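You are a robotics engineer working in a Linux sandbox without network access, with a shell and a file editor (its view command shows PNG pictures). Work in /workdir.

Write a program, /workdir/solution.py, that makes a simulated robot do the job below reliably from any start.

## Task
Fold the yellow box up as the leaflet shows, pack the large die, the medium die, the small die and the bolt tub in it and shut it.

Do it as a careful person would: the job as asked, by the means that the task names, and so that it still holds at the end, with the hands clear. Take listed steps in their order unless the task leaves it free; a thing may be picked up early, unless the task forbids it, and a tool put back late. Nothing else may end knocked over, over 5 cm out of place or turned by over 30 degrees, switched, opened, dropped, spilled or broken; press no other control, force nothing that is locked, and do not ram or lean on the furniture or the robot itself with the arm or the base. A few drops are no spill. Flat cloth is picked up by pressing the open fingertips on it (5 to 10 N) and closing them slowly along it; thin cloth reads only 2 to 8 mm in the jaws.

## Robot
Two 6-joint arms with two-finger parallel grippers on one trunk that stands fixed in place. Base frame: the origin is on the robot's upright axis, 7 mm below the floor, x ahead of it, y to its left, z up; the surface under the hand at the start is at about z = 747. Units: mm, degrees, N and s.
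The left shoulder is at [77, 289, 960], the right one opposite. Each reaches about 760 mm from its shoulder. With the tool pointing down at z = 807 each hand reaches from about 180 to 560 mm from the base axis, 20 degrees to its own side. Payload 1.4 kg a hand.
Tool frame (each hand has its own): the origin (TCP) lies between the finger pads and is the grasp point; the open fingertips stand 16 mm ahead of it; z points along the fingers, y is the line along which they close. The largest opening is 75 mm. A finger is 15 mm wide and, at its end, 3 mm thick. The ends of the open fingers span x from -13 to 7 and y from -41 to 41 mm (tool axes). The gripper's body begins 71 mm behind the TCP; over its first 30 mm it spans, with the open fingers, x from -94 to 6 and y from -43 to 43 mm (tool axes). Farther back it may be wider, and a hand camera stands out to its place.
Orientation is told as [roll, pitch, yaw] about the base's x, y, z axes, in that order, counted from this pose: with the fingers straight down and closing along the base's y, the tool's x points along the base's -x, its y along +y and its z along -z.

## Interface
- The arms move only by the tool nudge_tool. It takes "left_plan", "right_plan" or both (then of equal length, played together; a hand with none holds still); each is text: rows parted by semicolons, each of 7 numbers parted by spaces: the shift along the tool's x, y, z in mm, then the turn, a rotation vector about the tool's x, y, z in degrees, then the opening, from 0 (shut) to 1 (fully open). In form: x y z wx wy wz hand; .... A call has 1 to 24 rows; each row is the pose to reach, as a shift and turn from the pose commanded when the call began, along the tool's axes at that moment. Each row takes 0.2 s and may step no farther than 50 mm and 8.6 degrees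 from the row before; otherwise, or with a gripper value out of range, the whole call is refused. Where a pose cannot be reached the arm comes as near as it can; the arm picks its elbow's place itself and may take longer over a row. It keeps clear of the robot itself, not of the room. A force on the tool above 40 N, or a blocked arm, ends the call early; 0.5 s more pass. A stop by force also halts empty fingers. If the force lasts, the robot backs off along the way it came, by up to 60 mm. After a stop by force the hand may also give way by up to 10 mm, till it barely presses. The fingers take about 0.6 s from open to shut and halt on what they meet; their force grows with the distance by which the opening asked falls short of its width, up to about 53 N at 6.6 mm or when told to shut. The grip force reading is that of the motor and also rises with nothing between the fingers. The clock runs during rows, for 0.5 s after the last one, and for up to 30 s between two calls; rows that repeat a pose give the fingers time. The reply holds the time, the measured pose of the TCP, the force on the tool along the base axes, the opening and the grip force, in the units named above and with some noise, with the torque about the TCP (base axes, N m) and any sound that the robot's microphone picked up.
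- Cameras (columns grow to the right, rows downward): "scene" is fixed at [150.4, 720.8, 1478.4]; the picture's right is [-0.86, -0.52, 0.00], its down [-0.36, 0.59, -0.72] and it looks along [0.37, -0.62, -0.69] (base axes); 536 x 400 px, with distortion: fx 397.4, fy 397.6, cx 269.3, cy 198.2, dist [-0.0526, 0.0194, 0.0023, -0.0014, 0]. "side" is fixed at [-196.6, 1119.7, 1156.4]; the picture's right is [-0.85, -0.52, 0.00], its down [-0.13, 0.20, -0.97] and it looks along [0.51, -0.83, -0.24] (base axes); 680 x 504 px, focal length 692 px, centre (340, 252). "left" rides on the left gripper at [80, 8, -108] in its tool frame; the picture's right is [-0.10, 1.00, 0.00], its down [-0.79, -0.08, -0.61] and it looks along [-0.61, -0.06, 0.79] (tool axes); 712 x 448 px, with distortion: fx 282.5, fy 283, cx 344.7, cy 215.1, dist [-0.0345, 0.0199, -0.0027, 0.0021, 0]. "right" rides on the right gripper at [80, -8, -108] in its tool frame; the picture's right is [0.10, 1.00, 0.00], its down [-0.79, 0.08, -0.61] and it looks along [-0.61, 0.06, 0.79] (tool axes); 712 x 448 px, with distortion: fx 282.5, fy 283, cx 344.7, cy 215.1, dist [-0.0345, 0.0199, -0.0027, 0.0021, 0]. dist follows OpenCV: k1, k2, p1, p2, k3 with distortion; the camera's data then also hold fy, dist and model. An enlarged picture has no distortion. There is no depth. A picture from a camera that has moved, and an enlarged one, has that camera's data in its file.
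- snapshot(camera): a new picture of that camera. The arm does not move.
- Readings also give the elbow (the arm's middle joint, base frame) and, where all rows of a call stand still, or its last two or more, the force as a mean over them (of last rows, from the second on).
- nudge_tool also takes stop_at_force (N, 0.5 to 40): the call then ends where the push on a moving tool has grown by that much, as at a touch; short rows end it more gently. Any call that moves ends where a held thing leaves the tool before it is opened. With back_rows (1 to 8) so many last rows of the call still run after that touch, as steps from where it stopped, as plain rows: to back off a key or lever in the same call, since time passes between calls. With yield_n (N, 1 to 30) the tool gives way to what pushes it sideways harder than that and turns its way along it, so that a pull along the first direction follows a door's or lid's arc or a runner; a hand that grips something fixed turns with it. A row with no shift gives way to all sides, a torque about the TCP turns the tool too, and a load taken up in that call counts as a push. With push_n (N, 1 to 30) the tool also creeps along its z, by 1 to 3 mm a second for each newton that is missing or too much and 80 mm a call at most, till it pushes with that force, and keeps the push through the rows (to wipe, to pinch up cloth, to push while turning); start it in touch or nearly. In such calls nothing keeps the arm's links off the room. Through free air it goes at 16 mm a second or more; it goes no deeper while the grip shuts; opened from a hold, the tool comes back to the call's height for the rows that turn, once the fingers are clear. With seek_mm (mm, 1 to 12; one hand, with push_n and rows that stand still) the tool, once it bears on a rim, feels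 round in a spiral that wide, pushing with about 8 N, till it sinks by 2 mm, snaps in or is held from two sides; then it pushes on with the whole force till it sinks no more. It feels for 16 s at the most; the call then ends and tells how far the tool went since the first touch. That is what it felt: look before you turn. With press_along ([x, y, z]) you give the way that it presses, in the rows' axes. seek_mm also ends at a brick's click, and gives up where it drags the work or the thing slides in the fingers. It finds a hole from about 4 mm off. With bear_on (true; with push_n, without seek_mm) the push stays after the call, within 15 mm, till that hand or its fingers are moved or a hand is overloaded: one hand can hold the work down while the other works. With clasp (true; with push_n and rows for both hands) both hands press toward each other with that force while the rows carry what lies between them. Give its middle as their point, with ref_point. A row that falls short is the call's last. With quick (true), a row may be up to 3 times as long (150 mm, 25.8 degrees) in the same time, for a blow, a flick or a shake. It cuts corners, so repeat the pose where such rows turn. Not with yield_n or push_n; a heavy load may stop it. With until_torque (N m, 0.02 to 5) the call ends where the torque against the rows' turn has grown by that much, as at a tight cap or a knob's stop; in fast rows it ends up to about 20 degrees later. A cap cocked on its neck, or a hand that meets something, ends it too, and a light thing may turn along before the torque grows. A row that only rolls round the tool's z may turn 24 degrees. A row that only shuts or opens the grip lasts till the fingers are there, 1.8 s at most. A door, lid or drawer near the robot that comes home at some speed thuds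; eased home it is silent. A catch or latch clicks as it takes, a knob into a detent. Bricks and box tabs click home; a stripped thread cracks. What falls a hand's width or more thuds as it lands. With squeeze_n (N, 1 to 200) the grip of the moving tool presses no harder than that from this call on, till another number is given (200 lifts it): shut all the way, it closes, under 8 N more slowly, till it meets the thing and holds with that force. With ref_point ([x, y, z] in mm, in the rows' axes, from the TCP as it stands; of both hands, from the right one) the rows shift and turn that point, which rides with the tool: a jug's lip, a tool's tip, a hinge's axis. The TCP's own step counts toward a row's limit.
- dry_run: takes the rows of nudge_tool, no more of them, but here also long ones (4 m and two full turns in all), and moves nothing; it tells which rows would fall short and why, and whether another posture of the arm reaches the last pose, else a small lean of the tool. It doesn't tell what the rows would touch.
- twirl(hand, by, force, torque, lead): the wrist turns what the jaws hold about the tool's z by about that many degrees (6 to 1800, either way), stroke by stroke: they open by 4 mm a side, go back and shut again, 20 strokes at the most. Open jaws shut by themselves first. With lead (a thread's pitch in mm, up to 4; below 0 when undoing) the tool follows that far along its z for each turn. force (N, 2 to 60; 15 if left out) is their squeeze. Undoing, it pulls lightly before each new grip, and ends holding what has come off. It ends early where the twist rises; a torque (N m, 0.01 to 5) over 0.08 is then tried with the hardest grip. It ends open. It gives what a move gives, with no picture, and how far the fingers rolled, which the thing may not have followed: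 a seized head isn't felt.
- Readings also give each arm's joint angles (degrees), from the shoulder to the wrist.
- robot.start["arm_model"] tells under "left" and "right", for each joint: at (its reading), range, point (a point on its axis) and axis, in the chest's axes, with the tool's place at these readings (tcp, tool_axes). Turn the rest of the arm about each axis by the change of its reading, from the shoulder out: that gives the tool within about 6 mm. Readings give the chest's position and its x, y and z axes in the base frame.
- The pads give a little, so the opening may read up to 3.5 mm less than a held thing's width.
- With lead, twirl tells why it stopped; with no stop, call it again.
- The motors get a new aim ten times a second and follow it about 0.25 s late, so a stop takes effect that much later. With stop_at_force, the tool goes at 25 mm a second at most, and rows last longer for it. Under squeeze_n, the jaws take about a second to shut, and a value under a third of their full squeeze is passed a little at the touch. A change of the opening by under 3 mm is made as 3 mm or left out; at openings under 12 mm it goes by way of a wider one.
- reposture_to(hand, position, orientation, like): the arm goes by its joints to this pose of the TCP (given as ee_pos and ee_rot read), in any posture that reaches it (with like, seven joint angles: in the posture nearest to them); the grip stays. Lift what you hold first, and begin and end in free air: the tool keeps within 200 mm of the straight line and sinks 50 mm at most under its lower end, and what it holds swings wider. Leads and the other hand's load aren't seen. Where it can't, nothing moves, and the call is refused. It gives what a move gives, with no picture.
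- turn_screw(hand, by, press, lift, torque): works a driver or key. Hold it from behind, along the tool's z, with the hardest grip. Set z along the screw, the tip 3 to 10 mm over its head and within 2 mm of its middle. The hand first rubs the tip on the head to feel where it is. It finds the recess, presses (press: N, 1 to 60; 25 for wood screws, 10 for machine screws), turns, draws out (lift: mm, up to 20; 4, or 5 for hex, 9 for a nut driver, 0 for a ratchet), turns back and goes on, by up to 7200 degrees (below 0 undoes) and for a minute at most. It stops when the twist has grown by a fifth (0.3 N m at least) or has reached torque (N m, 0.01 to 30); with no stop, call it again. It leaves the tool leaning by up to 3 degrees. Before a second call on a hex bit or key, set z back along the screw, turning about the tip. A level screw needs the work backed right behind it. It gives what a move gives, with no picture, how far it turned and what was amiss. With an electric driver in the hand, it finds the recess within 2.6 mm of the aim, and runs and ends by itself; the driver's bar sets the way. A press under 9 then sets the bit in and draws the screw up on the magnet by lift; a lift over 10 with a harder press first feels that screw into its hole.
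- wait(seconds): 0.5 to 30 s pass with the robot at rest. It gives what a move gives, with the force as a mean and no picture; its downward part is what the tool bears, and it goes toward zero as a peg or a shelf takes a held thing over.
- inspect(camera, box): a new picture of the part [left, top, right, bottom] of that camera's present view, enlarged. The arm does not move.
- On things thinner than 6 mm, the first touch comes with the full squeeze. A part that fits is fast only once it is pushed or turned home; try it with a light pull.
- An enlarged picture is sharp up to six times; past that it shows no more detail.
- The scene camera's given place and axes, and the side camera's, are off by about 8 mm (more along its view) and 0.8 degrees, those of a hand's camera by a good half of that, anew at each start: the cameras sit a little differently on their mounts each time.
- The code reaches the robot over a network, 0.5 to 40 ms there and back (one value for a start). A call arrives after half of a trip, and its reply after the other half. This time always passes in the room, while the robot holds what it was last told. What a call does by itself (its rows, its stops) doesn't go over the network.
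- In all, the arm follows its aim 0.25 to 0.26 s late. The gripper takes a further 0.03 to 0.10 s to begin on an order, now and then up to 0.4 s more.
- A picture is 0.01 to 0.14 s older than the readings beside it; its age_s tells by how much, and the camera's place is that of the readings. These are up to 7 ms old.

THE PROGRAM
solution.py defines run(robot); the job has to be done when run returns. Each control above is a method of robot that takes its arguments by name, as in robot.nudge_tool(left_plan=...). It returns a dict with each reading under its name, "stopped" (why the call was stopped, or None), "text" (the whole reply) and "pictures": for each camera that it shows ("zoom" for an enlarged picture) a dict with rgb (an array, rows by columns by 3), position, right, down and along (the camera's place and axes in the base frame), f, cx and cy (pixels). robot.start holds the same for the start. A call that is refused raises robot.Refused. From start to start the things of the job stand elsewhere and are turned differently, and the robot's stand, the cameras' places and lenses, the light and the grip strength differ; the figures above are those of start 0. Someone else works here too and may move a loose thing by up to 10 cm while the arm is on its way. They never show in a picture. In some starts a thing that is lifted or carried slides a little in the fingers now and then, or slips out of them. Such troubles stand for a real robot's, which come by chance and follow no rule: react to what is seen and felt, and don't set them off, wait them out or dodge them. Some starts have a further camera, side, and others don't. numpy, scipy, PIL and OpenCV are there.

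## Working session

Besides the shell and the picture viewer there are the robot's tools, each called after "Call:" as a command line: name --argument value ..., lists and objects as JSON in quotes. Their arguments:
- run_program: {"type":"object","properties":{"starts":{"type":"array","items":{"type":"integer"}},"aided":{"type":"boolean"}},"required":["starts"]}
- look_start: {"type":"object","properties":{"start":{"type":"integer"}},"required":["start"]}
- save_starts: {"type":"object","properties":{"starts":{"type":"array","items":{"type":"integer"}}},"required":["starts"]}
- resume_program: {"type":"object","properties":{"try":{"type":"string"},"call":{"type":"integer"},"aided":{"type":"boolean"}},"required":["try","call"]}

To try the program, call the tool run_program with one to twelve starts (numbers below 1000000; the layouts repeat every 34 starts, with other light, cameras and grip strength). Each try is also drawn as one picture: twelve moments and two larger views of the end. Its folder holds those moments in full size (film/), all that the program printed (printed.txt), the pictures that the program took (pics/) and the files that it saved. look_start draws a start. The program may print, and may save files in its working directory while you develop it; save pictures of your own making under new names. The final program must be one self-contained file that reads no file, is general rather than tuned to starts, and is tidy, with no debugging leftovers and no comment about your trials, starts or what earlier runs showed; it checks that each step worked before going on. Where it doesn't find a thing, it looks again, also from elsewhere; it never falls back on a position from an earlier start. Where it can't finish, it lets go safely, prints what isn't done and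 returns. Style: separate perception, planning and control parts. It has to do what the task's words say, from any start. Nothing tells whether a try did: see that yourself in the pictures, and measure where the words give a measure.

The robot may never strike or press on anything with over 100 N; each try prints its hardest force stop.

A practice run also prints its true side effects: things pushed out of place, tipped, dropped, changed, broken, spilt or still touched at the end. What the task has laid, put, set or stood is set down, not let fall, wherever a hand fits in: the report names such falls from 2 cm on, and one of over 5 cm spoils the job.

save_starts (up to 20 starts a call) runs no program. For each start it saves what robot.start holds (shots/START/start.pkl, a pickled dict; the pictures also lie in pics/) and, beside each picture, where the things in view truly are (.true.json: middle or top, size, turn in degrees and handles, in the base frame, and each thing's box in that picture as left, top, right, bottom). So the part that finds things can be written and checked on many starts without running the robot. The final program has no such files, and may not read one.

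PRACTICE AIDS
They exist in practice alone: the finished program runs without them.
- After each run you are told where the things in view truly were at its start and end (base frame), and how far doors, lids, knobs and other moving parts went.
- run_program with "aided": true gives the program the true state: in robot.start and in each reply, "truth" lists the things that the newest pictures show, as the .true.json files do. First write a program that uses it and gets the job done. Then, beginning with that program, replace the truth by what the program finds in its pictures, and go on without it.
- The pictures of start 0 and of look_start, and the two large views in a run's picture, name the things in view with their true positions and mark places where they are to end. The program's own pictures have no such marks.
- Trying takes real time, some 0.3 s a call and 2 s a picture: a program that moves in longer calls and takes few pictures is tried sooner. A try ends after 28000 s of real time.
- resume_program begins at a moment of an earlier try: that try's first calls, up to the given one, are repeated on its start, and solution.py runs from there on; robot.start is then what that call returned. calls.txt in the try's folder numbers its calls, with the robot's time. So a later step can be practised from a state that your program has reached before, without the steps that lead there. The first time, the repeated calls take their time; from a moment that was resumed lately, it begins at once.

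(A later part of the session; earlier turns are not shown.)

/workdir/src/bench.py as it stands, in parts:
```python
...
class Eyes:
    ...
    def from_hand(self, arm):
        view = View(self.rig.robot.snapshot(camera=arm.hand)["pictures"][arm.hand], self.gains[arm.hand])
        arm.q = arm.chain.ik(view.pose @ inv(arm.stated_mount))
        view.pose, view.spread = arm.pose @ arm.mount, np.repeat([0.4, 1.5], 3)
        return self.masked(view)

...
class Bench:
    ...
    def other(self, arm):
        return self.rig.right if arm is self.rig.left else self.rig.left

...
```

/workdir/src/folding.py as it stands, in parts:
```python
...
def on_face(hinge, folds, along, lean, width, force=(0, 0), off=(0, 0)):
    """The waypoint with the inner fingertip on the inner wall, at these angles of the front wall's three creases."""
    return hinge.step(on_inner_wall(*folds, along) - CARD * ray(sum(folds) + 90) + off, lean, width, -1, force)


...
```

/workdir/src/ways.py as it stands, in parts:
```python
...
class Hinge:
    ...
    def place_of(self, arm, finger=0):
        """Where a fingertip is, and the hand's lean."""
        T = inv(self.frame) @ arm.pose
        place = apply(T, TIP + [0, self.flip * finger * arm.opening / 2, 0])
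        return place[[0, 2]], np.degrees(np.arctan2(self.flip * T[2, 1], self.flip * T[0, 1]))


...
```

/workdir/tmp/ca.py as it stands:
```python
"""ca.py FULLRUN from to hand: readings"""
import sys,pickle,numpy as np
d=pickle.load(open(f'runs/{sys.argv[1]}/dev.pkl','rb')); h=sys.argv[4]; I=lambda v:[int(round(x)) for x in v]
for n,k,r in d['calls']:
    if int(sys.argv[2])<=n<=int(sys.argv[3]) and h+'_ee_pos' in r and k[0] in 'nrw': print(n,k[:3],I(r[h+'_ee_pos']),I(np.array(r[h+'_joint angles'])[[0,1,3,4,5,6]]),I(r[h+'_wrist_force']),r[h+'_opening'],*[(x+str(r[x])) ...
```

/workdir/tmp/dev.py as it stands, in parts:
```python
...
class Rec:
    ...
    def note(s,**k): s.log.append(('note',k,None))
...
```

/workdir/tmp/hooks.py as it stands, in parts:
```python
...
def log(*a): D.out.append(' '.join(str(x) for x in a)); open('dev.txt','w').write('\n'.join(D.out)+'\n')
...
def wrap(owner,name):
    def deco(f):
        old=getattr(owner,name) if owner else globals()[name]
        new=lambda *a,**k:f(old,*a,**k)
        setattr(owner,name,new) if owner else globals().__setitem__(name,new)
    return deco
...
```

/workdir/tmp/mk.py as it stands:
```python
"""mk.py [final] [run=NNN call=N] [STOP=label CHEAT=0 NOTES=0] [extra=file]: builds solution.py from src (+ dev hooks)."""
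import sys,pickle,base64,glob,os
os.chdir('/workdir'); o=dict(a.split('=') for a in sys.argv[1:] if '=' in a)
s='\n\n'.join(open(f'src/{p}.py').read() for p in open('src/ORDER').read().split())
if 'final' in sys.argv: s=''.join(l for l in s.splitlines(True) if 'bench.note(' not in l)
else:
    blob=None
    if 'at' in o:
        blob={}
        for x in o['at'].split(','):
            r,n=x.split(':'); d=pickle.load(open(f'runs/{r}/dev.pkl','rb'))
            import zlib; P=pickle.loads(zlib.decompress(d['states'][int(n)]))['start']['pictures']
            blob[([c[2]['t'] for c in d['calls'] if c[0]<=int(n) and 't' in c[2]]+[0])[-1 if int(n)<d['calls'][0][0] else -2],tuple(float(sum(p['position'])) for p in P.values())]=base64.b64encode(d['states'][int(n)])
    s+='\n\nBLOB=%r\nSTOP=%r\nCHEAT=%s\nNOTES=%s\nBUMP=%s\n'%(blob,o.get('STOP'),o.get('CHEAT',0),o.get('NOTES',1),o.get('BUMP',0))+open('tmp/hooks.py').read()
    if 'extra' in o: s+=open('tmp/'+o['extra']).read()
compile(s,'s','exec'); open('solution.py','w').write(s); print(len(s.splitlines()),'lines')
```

```bash
cd /workdir; sed -n '/ front r/,$p' runs/151_start507/dev.txt | grep -v "find#\|settle#" | cut -c1-170 | head -70
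```

```text
#426 t=864/964 front r (-15, -1, 10) pin [ 0. 42.] tilt 20
  see#435 (413,188,-12)  agree 0.98/505
  see#445 (414,187,-13) front=11 roll=8 agree 0.94/639
#446 t=908/1004 front r (0, -1, 10) pin [ 0. 15.] tilt 20
  see#452 (414,187,-13)  agree 0.95/490
  see#463 (414,187,-13) front=43 roll=13 agree 0.83/482
#464 t=942/1043 top r (-15, -1, 10) pin [-45.  15.] tilt 10
  see#473 (414,187,-13)  agree 0.81/383
   creased#478 tip [ -19.1 -125.8    3.7] dev [ -4.1 -15.4 -15.3] op 12.2
  see#482 (414,187,-13) front=25 roll=39 agree 0.96/485
#483 t=976/1078 roll r (-20, 1, 20) pin [ 0. 42.] tilt 20
  see#491 (414,187,-13)  agree 0.96/332
   rolling#498 tip [-20.9 -72.9  46.5] dev [ -0.9 -11.4  -4.6] op 40.0
  see#502 (414,186,-13) front=50 roll=57 agree 0.81/425
#503 t=1022/1126 roll r (-20, 1, 20) pin [ 0. 42.] tilt 20
  see#514 (414,185,-13)  agree 0.81/420
   rolling#521 tip [-21.4 -75.   43.1] dev [ -1.4 -16.9  -7. ] op 48.0
  see#525 (415,185,-13) front=52 roll=85 agree 0.79/492
#526 t=1068/1174 roll r (-20, 1, 20) pin [ 0. 42.] tilt 20
  see#535 (414,185,-13)  agree 0.80/416
   rolling#543 tip [-21.2 -63.8  45.3] dev [-1.2 -9.7 -3.6] op 56.6
  see#547 (415,185,-13) front=54 roll=85 agree 0.77/472
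#548 t=1108/1219 roll r (-20, 1, 20) pin [ 0. 42.] tilt 20
  see#557 (415,185,-13)  agree 0.76/411
   rolling#565 tip [-21.5 -65.3  44.3] dev [ -1.4 -11.2  -4.6] op 54.1
  see#569 (415,185,-13) front=51 roll=83 agree 0.80/468
#570 t=1149/1266 roll r (-20, 1, 20) pin [ 0. 42.] tilt 20
  see#580 (415,185,-13)  agree 0.80/395
   rolling#587 tip [-22.  -67.7  43.5] dev [ -1.9 -13.6  -5.4] op 56.6
  see#591 (415,185,-13) front=51 roll=82 agree 0.81/476
#592 t=1190/1307 roll r (-20, 1, 20) pin [ 0. 42.] tilt 20
  see#602 (415,185,-13)  agree 0.81/396
   rolling#610 tip [-21.9 -65.5  44.2] dev [ -1.9 -11.4  -4.7] op 55.0
  see#614 (416,184,-13) front=52 roll=82 agree 0.80/471
#615 t=1231/1350 roll r (-20, 1, 20) pin [ 0. 42.] tilt 20
  see#625 (415,184,-13)  agree 0.80/395
   rolling#631 tip [-21.6 -65.6  45.5] dev [ -1.5 -11.4  -3.4] op 55.0
  see#635 (416,184,-13) front=51 roll=83 agree 0.80/470
#636 t=1271/1389 roll r (-20, 1, 20) pin [ 0. 42.] tilt 20
  see#646 (416,184,-13)  agree 0.79/391
   rolling#654 tip [-21.6 -65.8  43.6] dev [ -1.6 -11.6  -5.3] op 56.0
  see#658 (416,184,-13) front=53 roll=84 agree 0.79/494
#659 t=1312/1428 roll r (-20, 1, 20) pin [ 0. 42.] tilt 20
  see#669 (416,184,-13)  agree 0.81/437
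   rolling#678 tip [-20.7 -62.1  42. ] dev [-0.7 -8.  -6.8] op 54.1
  see#682 (416,184,-13) front=52 roll=82 agree 0.81/477
#683 t=1355/1470 roll r (-20, 1, 20) pin [ 0. 42.] tilt 20
  see#692 (416,184,-13)  agree 0.80/398
   rolling#699 tip [-20.7 -65.6  43.7] dev [ -0.7 -11.4  -5.2] op 56.3
  see#703 (416,184,-13) front=51 roll=82 agree 0.81/471
PRINT #704 Not done: the roll does not fold
END #711 t=1411 wall 1516
```

```bash
cd /workdir && sed -n '/^def raise_front/,/^def lift_lid/p' src/folding.py; grep -n "^ROLL_STAGES" -A3 src/*.py
```

```text
def raise_front(bench, way, delays):
    """A finger pad takes the front wall up against the ears.

    A rim that lies flat is held by pushing hard at it. That push has to fade before the creases yield, or the inner wall's
    would break first; it is kept up a little longer at each try."""
    rig, arm, hinge = bench.rig, way.arm, way.hinge.on(bench.box)
    rim = on_inner_wall(*(bench.box.folds[name] for name in ("front", "top", "inner")), INNER)
    flat = rim[1] < 10
    reach, start = np.linalg.norm(rim), 0 if flat else np.degrees(np.arctan2(rim[1], rim[0]))
    bite = CARD / 2 if flat else np.interp(rim[1], (10, 14, 22, 38), (10, 14, 15, 24))
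    clear, longer = 10 + bite / 3, next(delays, 16) if flat else 0

    def at_rim(angle, off=(0, 0), push=0.0, lift=0.0):
        risen = np.interp(angle, [np.clip(start, 45, 70), 86], [0, 1])
        place = (reach - 20 * risen) * ray(angle) + off - (1 - risen) * bite * ray(76)
        return hinge.step(place, -10 if flat else -15, 24, 1, lift * ray(angle + 90) - push * ray(angle))

    bench.travel(arm, at_rim(start, (clear, 40)).T, 24)
    rig.go({arm: at_rim(start, (clear, 8 if flat else bite + 4))}, 70)
    rig.settle(arm, tolerance=2.5, rounds=2)
    pressing = [((7, 0), 0, -6), ((0, 0), 18, -6), ((0, 0), 18, -14)] if flat else [((0, 0), 5, -1)]
    rig.go({arm: [at_rim(start, *step) for step in [((clear, 0),), *pressing]]}, 25)
    pushes = (18, 11, 7, 1) if flat else (6, 4, 1, 1)
    rig.go({arm: [at_rim(angle, push=np.interp(angle, (12 + longer, 32 + longer, 60, 86), pushes), lift=min((angle - start) / 14, 3.3))
                  for angle in np.linspace(start, 94, 10)]}, 30)
    rig.go({arm: [at_rim(84, lift=2), hinge.step((60, 90), -12, 24, 1), hinge.step((75, 115), -12, 24, 1)]}, 70)
    bench.box = bench.box.folded({"front": 44})
    bench.observe([arm], {"front": (-3, 65), "top": (-5, 80)})
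    way.cost += 1


def crease_top(bench, way):
    """Breaks the crease at the top of the raised front wall: one fingertip holds the wall down, the other draws the rim up."""
    rig, arm, hinge, start = bench.rig, way.arm, way.hinge.on(bench.box), bench.box.folds["front"]

    def holding(front, lean, width, press=0.0, over=0.0):
        return hinge.step(35 * ray(front) + [0, CARD + over], lean, width, -1, (0, -press))

    bench.travel(arm, holding(start, -10, 66, over=66).T, 66)
    rig.settle(arm, tolerance=2.5, rounds=2)
    rig.go({arm: holding(start, -10, 66, over=6)}, 70)
    creasing = np.linspace((start, -10, 40, 3), (22, 3, 13, 14), 9)
    rig.go({arm: [holding(*stage) for stage in [creasing[0], *creasing, creasing[-1]]]}, 30, squeeze_n=15)
    bench.note("creased", arm)
    rig.go({arm: [holding(*stage) for stage in np.linspace(creasing[-1], (55, -10, 16, 0), 5)]
            + [holding(45, -10, width) for width in (26, 38, 50)] + [holding(45, -10, 50, over=70)]}, 60, squeeze_n=200)
    bench.box = bench.box.folded({"front": 35, "top": 28, "inner": 2})
    bench.observe([arm], {"front": (5, 70), "top": (0, 70)})
    way.cost += 2


def on_face(hinge, folds, along, lean, width, force=(0, 0), off=(0, 0)):
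    """The waypoint with the inner fingertip on the inner wall, at these angles of the front wall's three creases."""
    return hinge.step(on_inner_wall(*folds, along) - CARD * ray(sum(folds) + 90) + off, lean, width, -1, force)


def lay_over(bench, arm, hinge, start):
    """One fingertip pushes the front wall upright and its inner wall on over the ears.

    It presses near the crease, so that the wall's top folds first, and draws outward, so that the wall does not jam the ears.
    The hand comes upright meanwhile, so that neither fingertip strikes the table when the wall gives."""
    along, lean = (np.interp(sum(start[1:]), [35, 55, 60, 66], values) for values in ([21, 30, 30, 38], [-25, -15, -15, -15]))
    rig, clear, width = bench.rig, 18 * ray(sum(start) - 90), along + 17
    bench.travel(arm, on_face(hinge, start, along, lean, width, off=clear + [14, 36]).T, width)
    rig.go({arm: on_face(hinge, start, along, lean, width, off=clear)}, 70)
    rig.settle(arm, tolerance=2)
    rising = zip(np.linspace(start, np.maximum(start + [0, 4, 2], (88, 30, 4)), 6), np.linspace(lean, -15, 6), np.linspace(0, 4, 6))
    rig.go({arm: [on_face(hinge, folds, along, lean, width, push * ray(sum(folds) + 90)) for folds, lean, push in rising]}, 45)
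    folding = [on_face(hinge, (90, top, np.clip(start[2], 8, 98 - top)), along, lean, width, force) for top, lean, force in ROLL_STAGES
               if top > min(start[1] + 8, 70)]
    if folding[:-3]:
        rig.go({arm: folding[:-3]}, 35)
    if hinge.place_of(arm, -1)[0][0] < -7:
        with suppress(Hindered):
            rig.go({arm: folding[-3:]}, 35)


def lay_over_again(bench, arm, hinge, start):
    """Where the inner wall is bent over already, the outer finger stands the front wall up before the inner one presses."""
    def behind(front, width=JAWS, push=0.0):
        return hinge.step(38 * ray(front) + CARD / 2 * ray(front - 90), -22, width, 1, push * ray(front + 90))

    rig, outside = bench.rig, hinge.hand(WALL * ray(start[0]) + [9, -10], -22, JAWS / 2)
    bench.travel(arm, above(outside, 50), JAWS)
    rig.settle(arm, tolerance=2)
    rig.go({arm: [outside] + [behind(front, push=push) for front, push in np.linspace((start[0], 0), (90, 7), 4)]}, 45)
    if hinge.place_of(arm, 1)[0][1] < WALL:
        rig.go({arm: [behind(90, 42, 7), on_face(hinge, (90, 92, 45), 33, 0, 38, (-2, -9))]}, 30)


def roll_front(bench, way):
    """Rolls the inner wall down over the ears and locks its tabs in the floor."""
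    rig, arm, hinge = bench.rig, way.arm, way.hinge.on(bench.box)
    top = min(0.92 * bench.box.folds["roll"], 50)
    start = np.array([bench.box.folds["front"], top, bench.box.folds["roll"] - top])
    rig.heard = ""
    (lay_over if sum(start[1:]) < 115 else lay_over_again)(bench, arm, hinge, start)
    bench.note("rolling", arm)
    if (hinge.place_of(arm, -1)[0] < (0, 32)).all():
        lock_tabs(bench, arm, hinge)
    else:
        rig.go({arm: [arm.pose, hinge.step((0, 80), -10, 50), hinge.step((40, 115), 0, 50)]}, 50)
    bench.observe([arm], {} if rig.clicked else {"front": (0, 92), "top": (0, 185)})


def lock_tabs(bench, arm, hinge):
    """Pinches the double wall with the hand leaning out and rolls it upright, so that the inner pad drives the tabs home."""
    def astride(lean, width, down=0):
        return leaning(arm, lambda lean: hinge.step((20 * sind(lean) - TOP / 2, 16), lean, width, force=(0, -down)), lean)

    rig = bench.rig
    rig.go({arm: astride(-10, 28 if hinge.place_of(arm, 1)[0][1] > 8 else arm.opening)}, 30)
    for more in (0, 0, 0, 3, 3, 6, 6, 9, 9):
        last, more = rig.clicked, more * (not rig.clicked)
        rig.go({arm: astride(-16 - more, 28 + more)}, 40)
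        rig.set_grip({arm: 0})
        rig.go({arm: [astride(lean, 0, 10 + more) for lean in (-8, -8, -3, -3, 3 + more, 3 + more)]}, 30)
        bench.note("pinched", arm)
        missed = arm.opening < 2 * CARD
        rig.go({arm: [astride(0, 0, 3), astride(0, 13, 3), astride(0, 26)]}, 40)
        if last or missed:
            break
    rig.go({arm: [astride(0, 32), above(astride(0, 32).T, 70)]}, 60)
    if not missed:
        bench.box = bench.box.folded(dict.fromkeys(LOCKED, 90))


def lift_lid(bench, way, goal=62.0):
src/folding.py:2:ROLL_STAGES = [(48, -15, (-3, -9)), (62, -13, (1, -12)), (78, -5, (2, -15)), (90, -1, (4, -19)), (90, -1, (4, -19))]
src/folding.py-3-
src/folding.py-4-
src/folding.py-5-def span(length, foothold, angle, lean):
```

```bash
cd /workdir && python tmp/ca.py 151_start507 560 566 right; grep -h "rolling#" -B2 runs/151_start{102,112,510,515,518,17,509}/dev.txt runs/148*/dev.txt | grep -v "see#\|^--" | sed 's/.*roll r/R/; s/pin.*//; s/   rolling#[0-9]*//' | paste - - | head -50; sed -n '/^class Hinge/,/^class Move/p' src/ways.py src/plan.py | head -60
```

```text
560 nud [352, 85, 829] [63, 37, 100, 24, 105, -104] [-1, -5, 1] 54.1 
561 nud [354, 85, 830] [62, 36, 100, 24, 105, -105] [-1, -1, -2] 54.1 
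562 nud [353, 87, 831] [63, 36, 99, 24, 104, -105] [0, -1, -2] 54.1 
563 nud [362, 135, 798] [64, 50, 82, 29, 105, -102] [-3, -6, 4] 54.1 
564 nud [362, 135, 792] [65, 53, 79, 33, 107, -102] [-3, -5, 13] 54.1 
565 nud [361, 135, 793] [66, 64, 55, 58, 111, -101] [-2, -2, 20] 54.1 
566 nud [353, 85, 861] [64, 45, 75, 56, 109, -104] [0, -1, -2] 50.9 
R (0, -1, 0) 	 tip [ -3.5 -75.1  43.2] dev [ -3.5 -13.4  -5.8] op 40.0
R (0, -1, 0) 	 tip [ -3.6 -72.8  42.5] dev [ -3.6 -14.2  -5.7] op 45.0
R (0, -1, 0) 	 tip [ -4.2 -68.   34.4] dev [ -4.2 -13.9 -12.4] op 55.4
R (0, -1, 0) 	 tip [ -5.6 -66.7  33.1] dev [ -5.6 -12.5 -13.7] op 54.1
R (0, -1, 0) 	 tip [ -2.7 -76.   13.2] dev [ -2.7 -13.6 -36.1] op 39.7
R (0, -1, 0) 	 tip [ -2.7 -74.   45. ] dev [ -2.7 -12.2  -4. ] op 40.2
   settle#463 l [7.7, 8.0, 1.3]	 tip [ -4.3 -73.9  46.1] dev [ -4.3 -15.8  -1.9] op 46.0
R (0, -1, 0) 	 tip [ -2.4 -72.8  41.2] dev [ -2.5 -14.7  -6.8] op 48.8
R (0, -1, 0) 	 tip [ -4.  -63.9  37.3] dev [-4.  -9.7 -9.5] op 56.4
R (0, -1, 0) 	 tip [ -2.5 -65.2  34.3] dev [ -2.6 -11.  -12.5] op 54.1
R (0, -1, 0) 	 tip [ -1.9 -64.3  44.1] dev [ -1.9 -10.1  -2.7] op 55.9
R (0, -1, 0) 	 tip [ -4.2 -68.4  31.9] dev [ -4.3 -14.2 -14.9] op 54.4
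R (0, -1, 0) 	 tip [ -1.3 -72.8  44. ] dev [ -1.3 -10.3  -5.3] op 38.1
R (0, -1, 0) 	 tip [ -1.7 -76.1   5.2] dev [ -1.7 -18.  -42.8] op 47.3
R (0, -1, 0) 	 tip [-10.8 -75.   15.7] dev [-10.8 -12.5 -33.6] op 38.2
   [526]  stopped in row 13 (right hand): the force on the tool passed its limit	 tip [ -2.4 -65.2  49.4] dev [0. 0. 0.] op 39.6
R (0, -1, 0) 	 tip [ -0.7 -73.4   5.3] dev [ -0.7 -12.8 -43.5] op 42.4
R (0, -1, 0) 	 tip [ -2.5 -76.   16.6] dev [ -2.5 -13.5 -32.7] op 38.7
R (0, -1, -10) 	 tip [ -3.  -76.5  19.9] dev [ -3.  -14.  -30.4] op 38.1 front=89 top=97 inner=62 fs=90
R (0, -1, 0) 	 tip [ -4.4 -71.1  42.6] dev [-4.4 -9.2 -6.5] op 39.1 front=86 top=93 inner=19 nfe=96 fs=90
R (0, -1, 0) 	 tip [ -8.6 -75.6   4.6] dev [ -8.6 -21.4 -42.3] op 56.6 front=90 top=98 inner=58 fs=92
   settle#427 r [4.3, 5.6, 0.6]	 tip [  1.2 -73.4  47.2] dev [  1.2 -12.3  -2.7] op 41.0 front=88 top=93 inner=12 nfe=101 fs=92 ffe=100 fbe=86
R (-20, 1, 0) 	 tip [-19.9 -75.8  41.6] dev [  0.1 -17.7  -6.4] op 48.1 front=84 top=84 inner=38 nfe=94 fs=92 ffe=94 fbe=86
R (0, 1, 10) 	 tip [ -3.4 -78.5   7.5] dev [ -3.4 -24.4 -40.4] op 54.9 front=89 top=96 inner=62 fs=90 fbe=86
R (20, -1, 0) 	 tip [  3.9 -69.8  12.2] dev [-16.1  -7.3 -37.2] op 37.4 front=90 top=98 inner=59 nbe=92 fs=91
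R (-20, -1, 10) 	 tip [-23.4 -73.8   9.8] dev [ -3.4 -11.9 -40.4] op 38.4 front=89 top=97 inner=62 fs=90
R (0, -1, 0) 	 tip [-11.1 -74.1  17.5] dev [-11.1 -11.6 -31.8] op 38.5 front=90 top=98 inner=59 fs=91
R (0, -1, 0) 	 tip [ -4.  -76.3  45.4] dev [ -4.  -13.8  -3.9] op 36.6 front=86 top=92 inner=12 nfe=104 fs=90
R (0, -1, 0) 	 tip [ -3.3 -80.6  16.2] dev [ -3.3 -20.7 -32.3] op 43.3 front=89 top=92 inner=69 fs=89
R (20, -1, 0) 	 tip [ 16.6 -70.3  45.5] dev [ -3.4 -10.5  -3. ] op 45.1 front=91 top=89 inner=9 nfe=108 fs=91 ffe=104
R (20, -1, 0) 	 tip [  3.6 -71.3   4.6] dev [-16.4 -13.8 -43.2] op 47.9 front=89 top=97 inner=60 back=0 fs=91
class Hinge:
    """The plane across a crease, with places as (outward, up) from the crease, and a hand whose jaws close in it."""

    def __init__(self, name, along, flip, slant, box=Box(np.eye(4))):
        parent, point, axis, _ = PANELS[name]
        axis = np.array([*axis, 0.0])
        axes = np.array([np.cross([0, 0, 1], axis), -axis, [0, 0, 1]]).T
        self.frame = box.panels[parent] @ pose(axes, [*point, CARD / 2] + np.abs(axis) * along)
        self.name, self.along, self.flip, self.slant = name, along, flip, slant

    def on(self, box):
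        return Hinge(self.name, self.along, self.flip, self.slant, box)

    def hand(self, place, lean, outward=0.0):
        """The tool pose that leans inward so much and has the point so far outward of its fingertips' middle at a place."""
        closing = np.array([cosd(lean), 0, sind(lean)])
        y, z = self.flip * closing, rot(closing, self.slant) @ [closing[2], 0, -closing[0]]
        tips = np.array([place[0], 0, place[1] + 6 * abs(sind(self.slant))]) - outward * closing
        return self.frame @ poses_of(np.array([np.cross(y, z), y, z]).T, tips)

    def step(self, place, lean, width, finger=0, force=(0, 0), bearing=None, jaws=None, speed=None):
        """A waypoint with the inner (-1) or outer (1) fingertip at a place; that one, or the bearing one, exerts a force."""
        at = TIP + [0, self.flip * (finger if bearing is None else bearing) * width / 2, 0]
        return Step(self.hand(place, lean, finger * width / 2), width if jaws is None else jaws,
                    self.frame[:3, :3] @ [force[0], 0, force[1]], speed, at)

    def point(self, outward):
        return apply(self.frame, (outward, 0, 0))

    def place_of(self, arm, finger=0):
        """Where a fingertip is, and the hand's lean."""
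        T = inv(self.frame) @ arm.pose
        place = apply(T, TIP + [0, self.flip * finger * arm.opening / 2, 0])
        return place[[0, 2]], np.degrees(np.arctan2(self.flip * T[2, 1], self.flip * T[0, 1]))


def hinges(name, alongs, slants):
    """The hinges at these places along a crease, the first being the best, each with its cost."""
    return [(Hinge(name, along, flip, slant), abs(along - alongs[0]) / 100 + (slant / 15) ** 2)
            for along, flip, slant in product(alongs, (1, -1), slants)]


class Move:
```

```bash
cd /workdir && cat src/ctl.py
```

```text
FRICTION_LAG = np.array([0.42, 1.45, 0.9, 1.35, 0.95, 1.05])
STIFFNESS = np.array([75.0, 75.0, 75.0, 13.0, 13.0, 10.0])
WRIST_DELAY = np.array([0, 0, 0, 0.45, 0.45, 0.45])


class Hindered(Exception):
    """A move could not be made or was stopped; it may be tried again."""


class GiveUp(Exception):
    """The job cannot be finished."""


class Step:
    """A waypoint: tool pose, jaw width (None keeps it), and the force (N) that a point of the tool exerts."""

    def __init__(self, T, width=None, force=(0, 0, 0), speed=None, at=TIP):
        torque = np.cross(T[:3, :3] @ (at - TIP) / 1000, force)
        self.T, self.width, self.load, self.speed = T, width, np.r_[force, torque].astype(float), speed


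class Arm:
    """One arm: its calibration, where it is, and where it has been told to be."""

    def __init__(self, start, hand):
        self.hand, self.side = hand, 1 if hand == "left" else -1
        self.chain = Chain(start, hand)
        self.chain.low[2] = 21.0
        self.offset = np.zeros(6)
        self.base, self.flange = np.eye(4), np.eye(4)
        self.mount = self.stated_mount = inv(read_pose(start, hand)) @ View(start["pictures"][hand]).pose
        self.lag, self.bias, self.lead = FRICTION_LAG.copy(), np.zeros(6), np.zeros(6)
        self.grip, self.load, self.softness = 1.0, np.zeros(6), 1.0
        self.read(start)
        self.q_aim, self.q_cmd, self.anchored = self.q.copy(), None, False

    def read(self, reply):
        self.q = self.chain.ik(read_pose(reply, self.hand))
        self.opening, self.squeeze = reply[self.hand + "_opening"], reply[self.hand + "_finger_force"]
        self.force, self.torque = np.array(reply[self.hand + "_wrist_force"]), np.array(reply[self.hand + "_torque"])

    def pose_at(self, q):
        return self.base @ self.chain.fk(q + self.offset) @ self.flange

    @property
    def pose(self):
        return self.pose_at(self.q)

    @property
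    def aim(self):
        return self.pose_at(self.q_aim)

    def angles(self, T):
        """Motor angles for true tool poses."""
        return self.chain.ik(inv(self.base) @ T @ inv(self.flange)) - self.offset

    def slack(self, q):
        """Degrees left to the nearest joint limit."""
        return np.minimum(q - self.chain.low, self.chain.high - q).min(-1)

    def solve(self, T, margin=2.5):
        """Motor angles within the limits for a true tool pose, and by how much they miss it."""
        q = np.clip(self.angles(T), self.chain.low + margin, self.chain.high - margin)
        distance, angle = gap(self.pose_at(q), T)
        return q, distance + 3 * angle

    def give(self, q, load):
        """How far (degrees) the soft joints give way under a load at the fingertips."""
        T, J = self.chain.fk_jacobian(q)
        torque = load[3:] + np.cross(T[:3, :3] @ TIP / 1000, load[:3])
        return np.degrees((J[:3].T @ load[:3] / 1000 + J[3:].T @ torque) * self.softness / STIFFNESS)

    def gauge(self):
        """Corrects the softness of the joints by the force that is read while the hand presses on the table."""
        if self.force[2] > 12:
            self.softness = np.clip(self.softness * ((2 - self.load[2]) / self.force[2]) ** 0.4, 0.7, 1.15)

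    def command(self, q, load, ahead):
        """The motor command that, friction and load allowed for, takes the arm on to q."""
        self.lead = np.clip(self.lead + (q - self.q_aim) / 0.15, -1, 1)
        self.q_aim, self.load = q, load
        q = q + ahead + self.bias + self.lag * self.lead + self.give(q, load)
        return np.clip(q, self.chain.low + 0.3, self.chain.high - 0.3)


class Rig:
    """Both arms, moved together along paths of true tool poses."""

    def __init__(self, robot):
        self.robot = robot
        self.left, self.right = self.arms = Arm(robot.start, "left"), Arm(robot.start, "right")
        self.reply, self.heard = robot.start, ""

    def take(self, reply):
        for arm in self.arms:
            arm.read(reply)
        self.reply = reply
        self.heard += str(reply.get("heard") or "")
        return reply

    @property
    def clicked(self):
        """Whether both tabs have been heard to go home."""
        return self.heard.count("click") > 1

    def anchor(self, arm, q=None):
        """Commands an absolute pose, so that the command is known exactly."""
        q = arm.q if q is None else q
        T = arm.chain.fk(q)
        angles = Rotation.from_matrix(T[:3, :3] @ TOOL_DOWN).as_euler("xyz", degrees=True)
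        self.take(self.robot.reposture_to(hand=arm.hand, position=[float(v) for v in T[:3, 3]],
                                          orientation=[float(v) for v in angles]))
        arm.q_cmd, arm.q_aim, arm.lead, arm.anchored = q.copy(), arm.q.copy(), np.zeros(6), True

    def send(self, rows, **options):
        """Plays rows of (motor command, opening) for each arm, in as few calls as can be."""
        held = {arm: (arm.q_cmd, arm.grip) for arm in self.arms}
        while any(rows.values()):
            origins = {arm: arm.chain.fk(arm.q_cmd) for arm in rows}
            plans, played = {arm: [] for arm in rows}, []
            previous = {arm: arm.q_cmd for arm in rows}
            for k in range(len(next(iter(rows.values())))):
                gaps = [gap(arm.chain.fk(previous[arm]), arm.chain.fk(steps[k][0])) for arm, steps in rows.items()]
                parts = int(max(max(d / 45, a / 8) for d, a in gaps)) + 1
                if len(played) + parts > 24:
                    break
                played += [k] * parts
                for arm, steps in rows.items():
                    for i in range(1, parts + 1):
                        D = inv(origins[arm]) @ arm.chain.fk(previous[arm] + (steps[k][0] - previous[arm]) * i / parts)
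                        numbers = [*D[:3, 3], *np.degrees(rotvec(D[:3, :3])), steps[k][1]]
                        plans[arm].append(" ".join("%.3f" % v for v in numbers))
                    previous[arm] = steps[k][0]
            reply = self.take(self.robot.nudge_tool(**{arm.hand + "_plan": ";".join(p) for arm, p in plans.items()}, **options))
            stopped = reply["stopped"] or ""
            short = " ".join(f"{key} {value}" for key, value in reply.items() if "out of reach" in key)
            row = re.search(r"row (\d+)", stopped or short)
            last = played[min(int(row.group(1)), len(played)) - 1] if row else played[-1]
            for arm, steps in rows.items():
                arm.q_cmd, arm.grip = ([(arm.q_cmd, arm.grip)] + steps)[last + (not short)]
            rows = {arm: steps[last + (not stopped):] for arm, steps in rows.items()}
            if stopped or short:
                self.heed(stopped, short)
                count = max(map(len, rows.values()))
                rows = {arm: rows.get(arm, [held[arm]] * count) for arm in self.arms}

    def heed(self, stopped, short):
        """Keeps the commands in step with a call that was stopped or fell short; only the jaws' slip alarm is passed over."""
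        halted = short or "left the tool" not in stopped
        for arm in self.arms:
            arm.anchored = False
            if stopped:
                arm.q_cmd = arm.q.copy()
            if halted:
                arm.q_aim, arm.load = arm.q.copy(), np.zeros(6)
        if halted:
            raise Hindered(stopped or short)

    def go(self, paths, speed=100.0, **options):
        """Moves each arm through its waypoints; the arms reach waypoints of the same number together."""
        paths = {arm: [s if isinstance(s, Step) else Step(s) for s in (path if isinstance(path, list) else [path])]
                 for arm, path in paths.items()}
        targets = {arm: [] for arm in paths}
        last = {arm: (arm.aim, arm.q_aim, arm.grip, arm.load) for arm in paths}
        for k in range(max(map(len, paths.values()))):
            goals = {arm: path[min(k, len(path) - 1)] for arm, path in paths.items()}
            gaps = [(*gap(last[arm][0], goal.T), np.linalg.norm((goal.load - last[arm][3])[:3])) for arm, goal in goals.items()]
            pace = min(goal.speed or speed for goal in goals.values())
            swing = max(np.abs(arm.solve(goal.T)[0] - last[arm][1])[:4].max() for arm, goal in goals.items())
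            count = int(np.ceil(max(max(d / min(0.2 * pace, 32), max(a, swing) / min(0.06 * pace, 6.5), f / 4, 0.1) for d, a, f in gaps)))
            for arm, goal in goals.items():
                T, q, grip, load = last[arm]
                new_grip = grip if goal.width is None else float(np.clip(goal.width / JAWS, 0, 1))
                for s in np.arange(1, count + 1) / count:
                    q, miss = arm.solve(blend(T, goal.T, s))
                    if miss > 6:
                        raise Hindered(f"{arm.hand} hand misses {goal.T[:3, 3].round()} by {miss:.0f} at {q.round()}")
                    targets[arm].append((q, grip + s * (new_grip - grip), load + s * (goal.load - load)))
                last[arm] = (goal.T, q, new_grip, goal.load)
        self.play(targets, **options)

    def play(self, targets, **options):
        """Plays rows of (motor angles, opening, load), with the sluggish wrist joints led a little."""
        rows = {}
        for arm, steps in targets.items():
            steps = steps + steps[-1:]
            angles = np.array([arm.q_aim] + [step[0] for step in steps + steps[-1:]])
            ahead = (angles[2:] - angles[:-2]) / 2 * WRIST_DELAY
            rows[arm] = [(arm.command(q, load, lead), grip) for (q, grip, load), lead in zip(steps, ahead)]
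        self.send(rows, **options)

    def settle(self, *arms, tolerance=1.2, rounds=4):
        """Corrects what friction has left between the arms' aims and their readings."""
        for corrected in range(rounds):
            rows = {}
            for arm in arms:
                distance, angle = gap(arm.pose @ pose(p=TIP), arm.aim @ pose(p=TIP))
                if corrected and distance > max(9, 21 - 6 * corrected):
                    raise Hindered(f"something is in the {arm.hand} hand's way")
                if distance > tolerance or angle > 0.8 * tolerance:
                    error = arm.q_aim - arm.q
                    lead = np.where(np.abs(error) > [0.08, 0.1, 0.12, 0.2, 0.2, 0.4], np.sign(error), 0)
                    pull = (arm.q_cmd - arm.q) * lead
                    step = 0.75 * error * np.abs(lead) + lead * np.maximum(0.72 * arm.lag - pull, 0)
                    arm.lead = np.where(lead == 0, arm.lead, lead)
                    rows[arm] = [(np.clip(arm.q_cmd + step, arm.chain.low + 0.3, arm.chain.high - 0.3), arm.grip)] * 2
            if not rows:
                return
            self.send(rows)

    def set_grip(self, grips, **options):
        self.send({arm: [(arm.q_cmd, grip)] for arm, grip in grips.items()}, **options)
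```

```bash
cd /workdir && for s in 102 112 17; do echo == $s; sed -n '/ roll r/,/wing\|flap/p' runs/151_start$s/dev.txt | grep -v "find#\|settle#\|)  agree" | cut -c1-130 | head -36; done; grep -n "def front_rolling" -A14 src/ways.py; grep -n "def on_inner_wall" -A6 src/*.py; head -8 src/blank.py
```

```text
== 102
#459 t=1036/1100 roll r (0, -1, 0) pin [ 0. 42.] tilt 20
   rolling#470 tip [ -3.5 -75.1  43.2] dev [ -3.5 -13.4  -5.8] op 40.0
  see#473 (383,121,-10) front=48 roll=52 agree 0.70/171 TRUE front=42 top=51 inner=8 nbe=90 SEEN front=48 top=9 inner=43 nbe=86
#474 t=1073/1135 roll r (0, -1, 0) pin [ 0. 42.] tilt 20
   rolling#486 tip [ -3.6 -72.8  42.5] dev [ -3.6 -14.2  -5.7] op 45.0
  see#489 (383,119,-10) front=42 roll=68 agree 0.94/254 TRUE nbe=90 SEEN nbe=86
#490 t=1108/1169 roll r (0, -1, 0) pin [ 0. 42.] tilt 20
   rolling#501 tip [ -4.2 -68.   34.4] dev [ -4.2 -13.9 -12.4] op 55.4
  see#504 (383,119,-10) front=43 roll=80 agree 0.90/217 TRUE top=51 inner=35 nbe=90 SEEN top=77 inner=3 nbe=86
#505 t=1142/1203 roll r (0, -1, 0) pin [ 0. 42.] tilt 20
   rolling#516 tip [ -5.6 -66.7  33.1] dev [ -5.6 -12.5 -13.7] op 54.1
   pinched#520 tip [ -2.  -67.8  27.7] dev [-2.   1.4 10.2] op 8.6
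   pinched#524 tip [ -4.6 -71.    8.2] dev [-4.7 -1.8 -9.3] op 8.8
   [528] click, click 
   pinched#528 tip [ -6.3 -72.6   6.7] dev [ -6.3  -3.4 -10.8] op 8.8
   pinched#532 tip [ -7.1 -73.2   6.6] dev [ -7.2  -4.  -10.9] op 8.8
#537 t=1218/1304 near_wing l (200, -1, 0) 
== 112
#427 t=857/955 roll r (0, -1, 0) pin [ 0. 42.] tilt 20
   rolling#439 tip [ -2.7 -76.   13.2] dev [ -2.7 -13.6 -36.1] op 39.7
   pinched#443 tip [ -4.3 -68.   14.1] dev [-4.3  1.2 -3.4] op 15.2
   pinched#447 tip [ -3.1 -71.9  10.1] dev [-3.1 -2.7 -7.4] op 9.0
   [451] click, click 
   pinched#451 tip [ -6.8 -74.2   6.9] dev [ -6.7  -5.  -10.6] op 9.1
   pinched#455 tip [ -7.2 -75.    6.8] dev [ -7.1  -5.9 -10.7] op 9.0
#461 t=927/1050 near_wing l (200, -1, 0) 
== 17
#512 t=1115/1168 roll r (0, -1, 0) pin [ 0. 42.] tilt 20
   [526]  stopped in row 13 (right hand): the force on the tool passed its limit
   rolling#526 tip [ -2.4 -65.2  49.4] dev [0. 0. 0.] op 39.6
  see#529 (388,120,-20) front=51 roll=43 agree 0.94/325 TRUE ns=82 SEEN ns=74
#530 t=1145/1199 roll r (0, -1, 0) pin [ 0. 42.] tilt 20
   rolling#548 tip [ -0.7 -73.4   5.3] dev [ -0.7 -12.8 -43.5] op 42.4
   pinched#552 tip [ -3.2 -71.   16.9] dev [-3.2 -1.8 -0.6] op 8.8
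   [556] click, click 
   pinched#556 tip [ -4.8 -71.5  11.6] dev [-4.8 -2.4 -5.9] op 8.8
   pinched#560 tip [ -4.8 -71.7  11.7] dev [-4.8 -2.5 -5.8] op 8.8
#565 t=1215/1290 flap l (0, 1, 0) 
146:def front_rolling(arm):
147-    keys = [((72, 42), -25, -19), ((86, 78), -25, -19), ((-30, 55), -15, -19), ((-9, 14), -16), ((-8, 14), 2), ((-3, 80), 0)]
148-    return Move([Way(arm, [hinge.hand(*key) for key in keys], 50, 2 * cost, hinge=hinge)
149-                 for hinge, cost in hinges("front", (0, -20, 20), SLANTS)], FRONT_PINS, [{"front": 90, "top": 70}])
150-
151-
152-def flap_grip(hinge, lean, box, back, height=22):
153-    """The tool pose that holds the flap by its faces, at first with this lean, with the back wall raised so far."""
154-    flap, jaws = (np.interp(back, (0, 30, 62), (first, 48, 37)) for first in (box.folds["flap"], 90 + lean))
155-    return hinge.on(box.folded({"back": back})).hand(height * ray(flap), jaws - 90)
156-
157-
158-def lid_lifting(arms):
159-    box, keys = Box(np.eye(4), {"flap": 52}), ((0, 60), (0, 22), (30, 22), (62, 22), (25, 70))
160-    ways = [Way(arm, [flap_grip(hinge, lean, box, *key) for key in keys], 30, cost + (32 + lean) / 9, hinge=hinge, lean=lean)
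src/folding.py:110:def on_inner_wall(front, top, inner, along):
src/folding.py-111-    """A place on the inner wall, so far from its crease, seen from the front wall's crease."""
src/folding.py-112-    return WALL * ray(front) + TOP * ray(front + top) + along * ray(front + top + inner)
src/folding.py-113-
src/folding.py-114-
src/folding.py-115-def raise_front(bench, way, delays):
src/folding.py-116-    """A finger pad takes the front wall up against the ears.
CARD = 3.0


def mirrored(half):
    return half + [(-x, y) for x, y in reversed(half)]


def blank_panels():
```

```bash
cd /workdir && cat > tmp/x1.py <<'E'

@wrap(None,'lay_over')
def _(old,b,arm,h,start):
    go=b.rig.go; log('start',start)
    def g(*a,**k): go(*a,**k); b.note('ph f%s'%arm.force,arm)
    b.rig.go=g
    try: old(b,arm,h,start)
    finally: del b.rig.go
    b.eyes.from_hand(arm); b.eyes.from_hand(b.other(arm))
    for f in (24,29):
        if h.place_of(arm,-1)[0][1]>32:
            b.rig.go({arm:on_face(h,(90,90,8),38,-1,55,(4,-f))},35); b.note('more f%s'%arm.force,arm)
    raise SystemError
E
python tmp/mk.py at=151_start507:548 extra=x1.py; sed -n '/ shut -/,$p' runs/151_start518/dev.txt | grep -v "find#\|settle#" | cut -c1-170 | head -40; echo; sed -n '/ shut -/,$p' runs/151_start509/dev.txt | cut -c1-170;  grep -h -A2 " flap [lr]" runs/151_start5{09,18}/dev.txt | cut -c1-120
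```

```text
2732 lines
#761 t=1628 shut -
  see#773 (437,-115,17) lid=69 agree 0.77/236
   tucked#778 tip [ -0.5 -65.7  61.4] dev [ -0.5 -19.7   2.5] op 0.0
   lowered#779 tip [-1.5 -4.3 63. ] dev [-1.5  3.1 -1.1] op 0.0
   home#781 tip [-2.8 -9.  54.6] dev [-2.8 17.8  8.1] op 0.0
  see#786 (437,-113,17) back=70 lid=50 agree 0.64/242 TRUE back=64 lid=58 flap=20 SEEN back=70 lid=50 flap=27
#786 t=1678 shut -
  see#795 (437,-114,17) lid=67 agree 0.71/211 TRUE flap=20 SEEN flap=26
   tucked#798 tip [ -0.8 -44.7  61.7] dev [-0.8  0.7 -2.7] op 0.0
   lowered#799 tip [-0.3 -3.1 59.7] dev [-0.3  4.2 -4.5] op 0.0
   home#801 tip [-1.6 -4.9 54.9] dev [-1.6 21.9  8.4] op 0.0
  see#806 (430,-89,16) back=75 lid=56 agree 0.64/251 moved 26/1 TRUE flap=18 fw=100 SEEN flap=-1 fw=91
#806 t=1721 shut -
  see#815 (430,-90,16) lid=71 agree 0.75/236 TRUE flap=19 fw=100 SEEN flap=1 fw=91
   tucked#818 tip [-26.9 -44.1  58.3] dev [-1.9  2.   0.7] op 0.0
   lowered#819 tip [-2.7 -3.6 60.4] dev [-2.7  3.7 -5. ] op 0.0
   home#821 tip [-3.7 -5.9 55.2] dev [-3.7 20.9  7.4] op 0.0
  see#826 (427,-76,14) back=71 lid=56 agree 0.66/342 moved 15/2 TRUE flap=17 SEEN flap=12
#826 t=1772 shut -
  see#834 (426,-75,13) lid=70 agree 0.75/237 TRUE flap=17 SEEN flap=12
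   tucked#838 tip [  0.2 -44.   59.7] dev [0.2 1.8 0.1] op 0.0
   lowered#839 tip [-4.2 -2.3 59.4] dev [-4.2  5.1 -6. ] op 0.0
   home#841 tip [ -3.  -10.6  55.3] dev [-3.  16.2  7.6] op 0.0
  see#846 (424,-63,13) back=70 lid=56 agree 0.62/278 moved 12/0
#846 t=1814 shut -
  see#857 (423,-63,13) lid=70 agree 0.90/239 TRUE flap=17 SEEN flap=13
   tucked#863 tip [  1.6 -42.7  63.1] dev [1.6 3.  2.4] op 0.0
   lowered#864 tip [-28.4  -2.9  58.8] dev [-3.4  4.4 -5.4] op 0.0
   home#866 tip [-28.3  -7.7  54.6] dev [-3.4 19.1  8.1] op 0.0
  see#871 (421,-51,13) back=66 lid=60 agree 0.67/349 moved 12/0
#871 t=1861 shut -
  see#881 (420,-50,13) lid=71 agree 0.90/240 TRUE flap=16 SEEN flap=12
   tucked#888 tip [ -0.1 -42.7  59.3] dev [-0.1  3.2  1. ] op 0.0
   lowered#889 tip [-27.8  -3.8  58.4] dev [-2.8  3.5 -5.8] op 0.0
   home#891 tip [-28.5  -8.2  54.6] dev [-3.5 18.7  8.1] op 0.0
  see#896 (417,-35,14) back=68 lid=60 agree 0.68/346 moved 15/0
PRINT #896 Not done: the lid does not stay shut
END #902 t=1925 wall 2076

#787 t=1527 shut -
  see#800 (372,39,9) lid=68 agree 0.58/224 TRUE fbe=90 SEEN fbe=83
   tucked#802 tip [ -1.7 -49.1  60.5] dev [-1.7 -3.5 -0.7] op 0.0
   lowered#803 tip [-0.2 -3.7 65.8] dev [-0.2  3.6  1.7] op 0.0
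   home#805 tip [  0.3 -13.5  54.3] dev [ 0.3 13.3  7.9] op 0.0
  see#811 (372,38,9) back=86 lid=90 agree 0.69/520 TRUE fbe=90 SEEN fbe=83
PRINT #811 The box is folded, packed and shut.
END #813 t=1585 wall 1721
#469 t=900/1032 flap l (0, 1, 0) 
  see#484 (374,138,-23) flap=22 agree 0.99/679
#484 t=935/1067 flap l (0, 1, 0) 
  see#493 (372,135,-22) flap=35 agree 0.98/677
#493 t=952/1087 flap l (0, 1, 0) 
  see#502 (372,135,-22) flap=60 agree 0.97/668
#502 t=970/1105 far_wing l (200, 1, 0) 
--
#399 t=827/933 flap l (0, 1, 0) 
  see#415 (384,-5,-1) flap=1 agree 0.94/323
#415 t=863/964 flap l (-40, 1, 0) 
  see#432 (384,-4,-1) flap=1 agree 0.96/366
#432 t=896/995 flap l (40, 1, 0) 
  see#448 (384,-3,-1) flap=1 agree 0.84/265 TRUE fw=78 SEEN fw=96
#448 t=929/1028 flap l (0, 1, -10) 
  see#463 (385,-3,-1) flap=1 agree 0.89/319 TRUE fw=78 SEEN fw=95
#463 t=961/1056 flap l (0, 1, 10) 
  see#478 (384,-2,-1) flap=1 agree 0.89/287 TRUE fw=78 SEEN fw=95
#478 t=993/1087 flap l (-40, 1, 10) 
  see#495 (384,-2,-1) flap=1 agree 0.93/342 TRUE fw=78 SEEN fw=95
#495 t=1027/1116 flap l (-40, 1, -10) 
  see#512 (384,-1,-1) flap=25 agree 0.90/350 TRUE fw=78 SEEN fw=94
#512 t=1061/1148 flap l (-40, 1, -10) 
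  see#522 (384,-0,-1) flap=54 agree 0.83/313 TRUE fw=78 SEEN fw=92
#522 t=1080/1166 near_wing l (200, -1, 0) 
```

Call:
resume_program --try "151_start507" --call 548 --aided true

```text
start 507: the program ran to its end; ended at 1142 s after 29 calls; force stops 0; side effects: die box is still touched; die box inner is still touched; picture: runs/152_start507/film.png
truly, at the start (base frame, mm): yellow box middle [331.0, 141.0, 737.0], turned 0.0 degrees; large die middle [454.0, -107.0, 752.0], turned -169.0 degrees; yellow box inside top [331.0, 143.0, 739.0], turned 0.0 degrees; medium die middle [327.0, -73.0, 751.0], turned -84.0 degrees; small die middle [530.0, -96.0, 750.0], turned 163.0 degrees; bolt tub middle [391.0, -125.0, 751.0], turned -3.0 degrees; yellow box front wall middle [332.0, 45.0, 737.0], turned to -0.0 degrees (shut 90.0, open 0.0); yellow box wall top middle [332.0, 18.0, 737.0], turned to -0.0 degrees (shut 90.0, open 0.0); yellow box left side middle [221.0, 141.0, 737.0], turned to -0.0 degrees (shut 90.0, open 0.0); yellow box inner wall middle [332.0, -9.0, 737.0], turned to 0.0 degrees (shut 90.0, open 0.0); yellow box left front ear middle [221.0, 43.0, 737.0], turned to -0.0 degrees (shut 90.0, open 0.0); yellow box right side middle [442.0, 142.0, 737.0], turned to 0.0 degrees (shut 90.0, open 0.0); yellow box back wall middle [331.0, 237.0, 737.0], turned to -0.0 degrees (shut 90.0, open 0.0); yellow box right front ear middle [442.0, 44.0, 737.0], turned to -0.0 degrees (shut 90.0, open 0.0); yellow box left back ear middle [220.0, 236.0, 737.0], turned to 0.0 degrees (shut 90.0, open 0.0); yellow box right back ear middle [441.0, 237.0, 737.0], turned to 0.0 degrees (shut 90.0, open 0.0)
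truly, at the end (base frame, mm): yellow box middle [404.0, 190.0, 737.0], turned -12.0 degrees; large die middle [454.0, -107.0, 752.0], turned -169.0 degrees; yellow box inside top [404.0, 192.0, 739.0], turned -12.0 degrees; medium die middle [327.0, -73.0, 751.0], turned -84.0 degrees; small die middle [530.0, -96.0, 750.0], turned 163.0 degrees; bolt tub middle [391.0, -125.0, 751.0], turned -3.0 degrees; yellow box wall top middle [390.0, 124.0, 787.0], turned to 58.6 degrees (shut 90.0, open 0.0); yellow box inner wall middle [395.0, 149.0, 780.0], turned to 50.9 degrees (shut 90.0, open 0.0); yellow box front wall middle [389.0, 121.0, 761.0], turned to 91.4 degrees (shut 90.0, open 0.0); yellow box left front ear middle [335.0, 146.0, 760.0], turned to 112.7 degrees (shut 90.0, open 0.0); yellow box back wall middle [424.0, 284.0, 737.0], turned to 0.1 degrees (shut 90.0, open 0.0); yellow box left back ear middle [360.0, 269.0, 760.0], turned to 90.3 degrees (shut 90.0, open 0.0); yellow box right back ear middle [475.0, 244.0, 760.0], turned to 91.0 degrees (shut 90.0, open 0.0); yellow box right front ear middle [450.0, 122.0, 760.0], turned to 112.9 degrees (shut 90.0, open 0.0); yellow box left side middle [320.0, 208.0, 761.0], turned to 91.7 degrees (shut 90.0, open 0.0); yellow box right side middle [488.0, 172.0, 761.0], turned to 91.7 degrees (shut 90.0, open 0.0)
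truly, parts that move: yellow box front wall turns from 90 (shut) to 0 (open) degrees: -0 at the start, -7.4 to 91.5 on the way, 91.4 at the end; yellow box wall top turns from 90 (shut) to 0 (open) degrees: -0 at the start, -0.3 to 94.6 on the way, 58.6 at the end; yellow box left side turns from 90 (shut) to 0 (open) degrees: -0 at the start, -0 to 143.2 on the way, 91.7 at the end; yellow box inner wall turns from 90 (shut) to 0 (open) degrees: 0 at the start, -1.3 to 50.9 on the way, 50.9 at the end; yellow box left front ear turns from 90 (shut) to 0 (open) degrees: -0 at the start, -17.5 to 164.6 on the way, 112.7 at the end; yellow box right side turns from 90 (shut) to 0 (open) degrees: 0 at the start, 0 to 146.3 on the way, 91.7 at the end; yellow box back wall turns from 90 (shut) to 0 (open) degrees: -0 at the start, -6.7 to 2 on the way, 0.1 at the end; yellow box right front ear turns from 90 (shut) to 0 (open) degrees: -0 at the start, -21.4 to 157.3 on the way, 112.9 at the end
```

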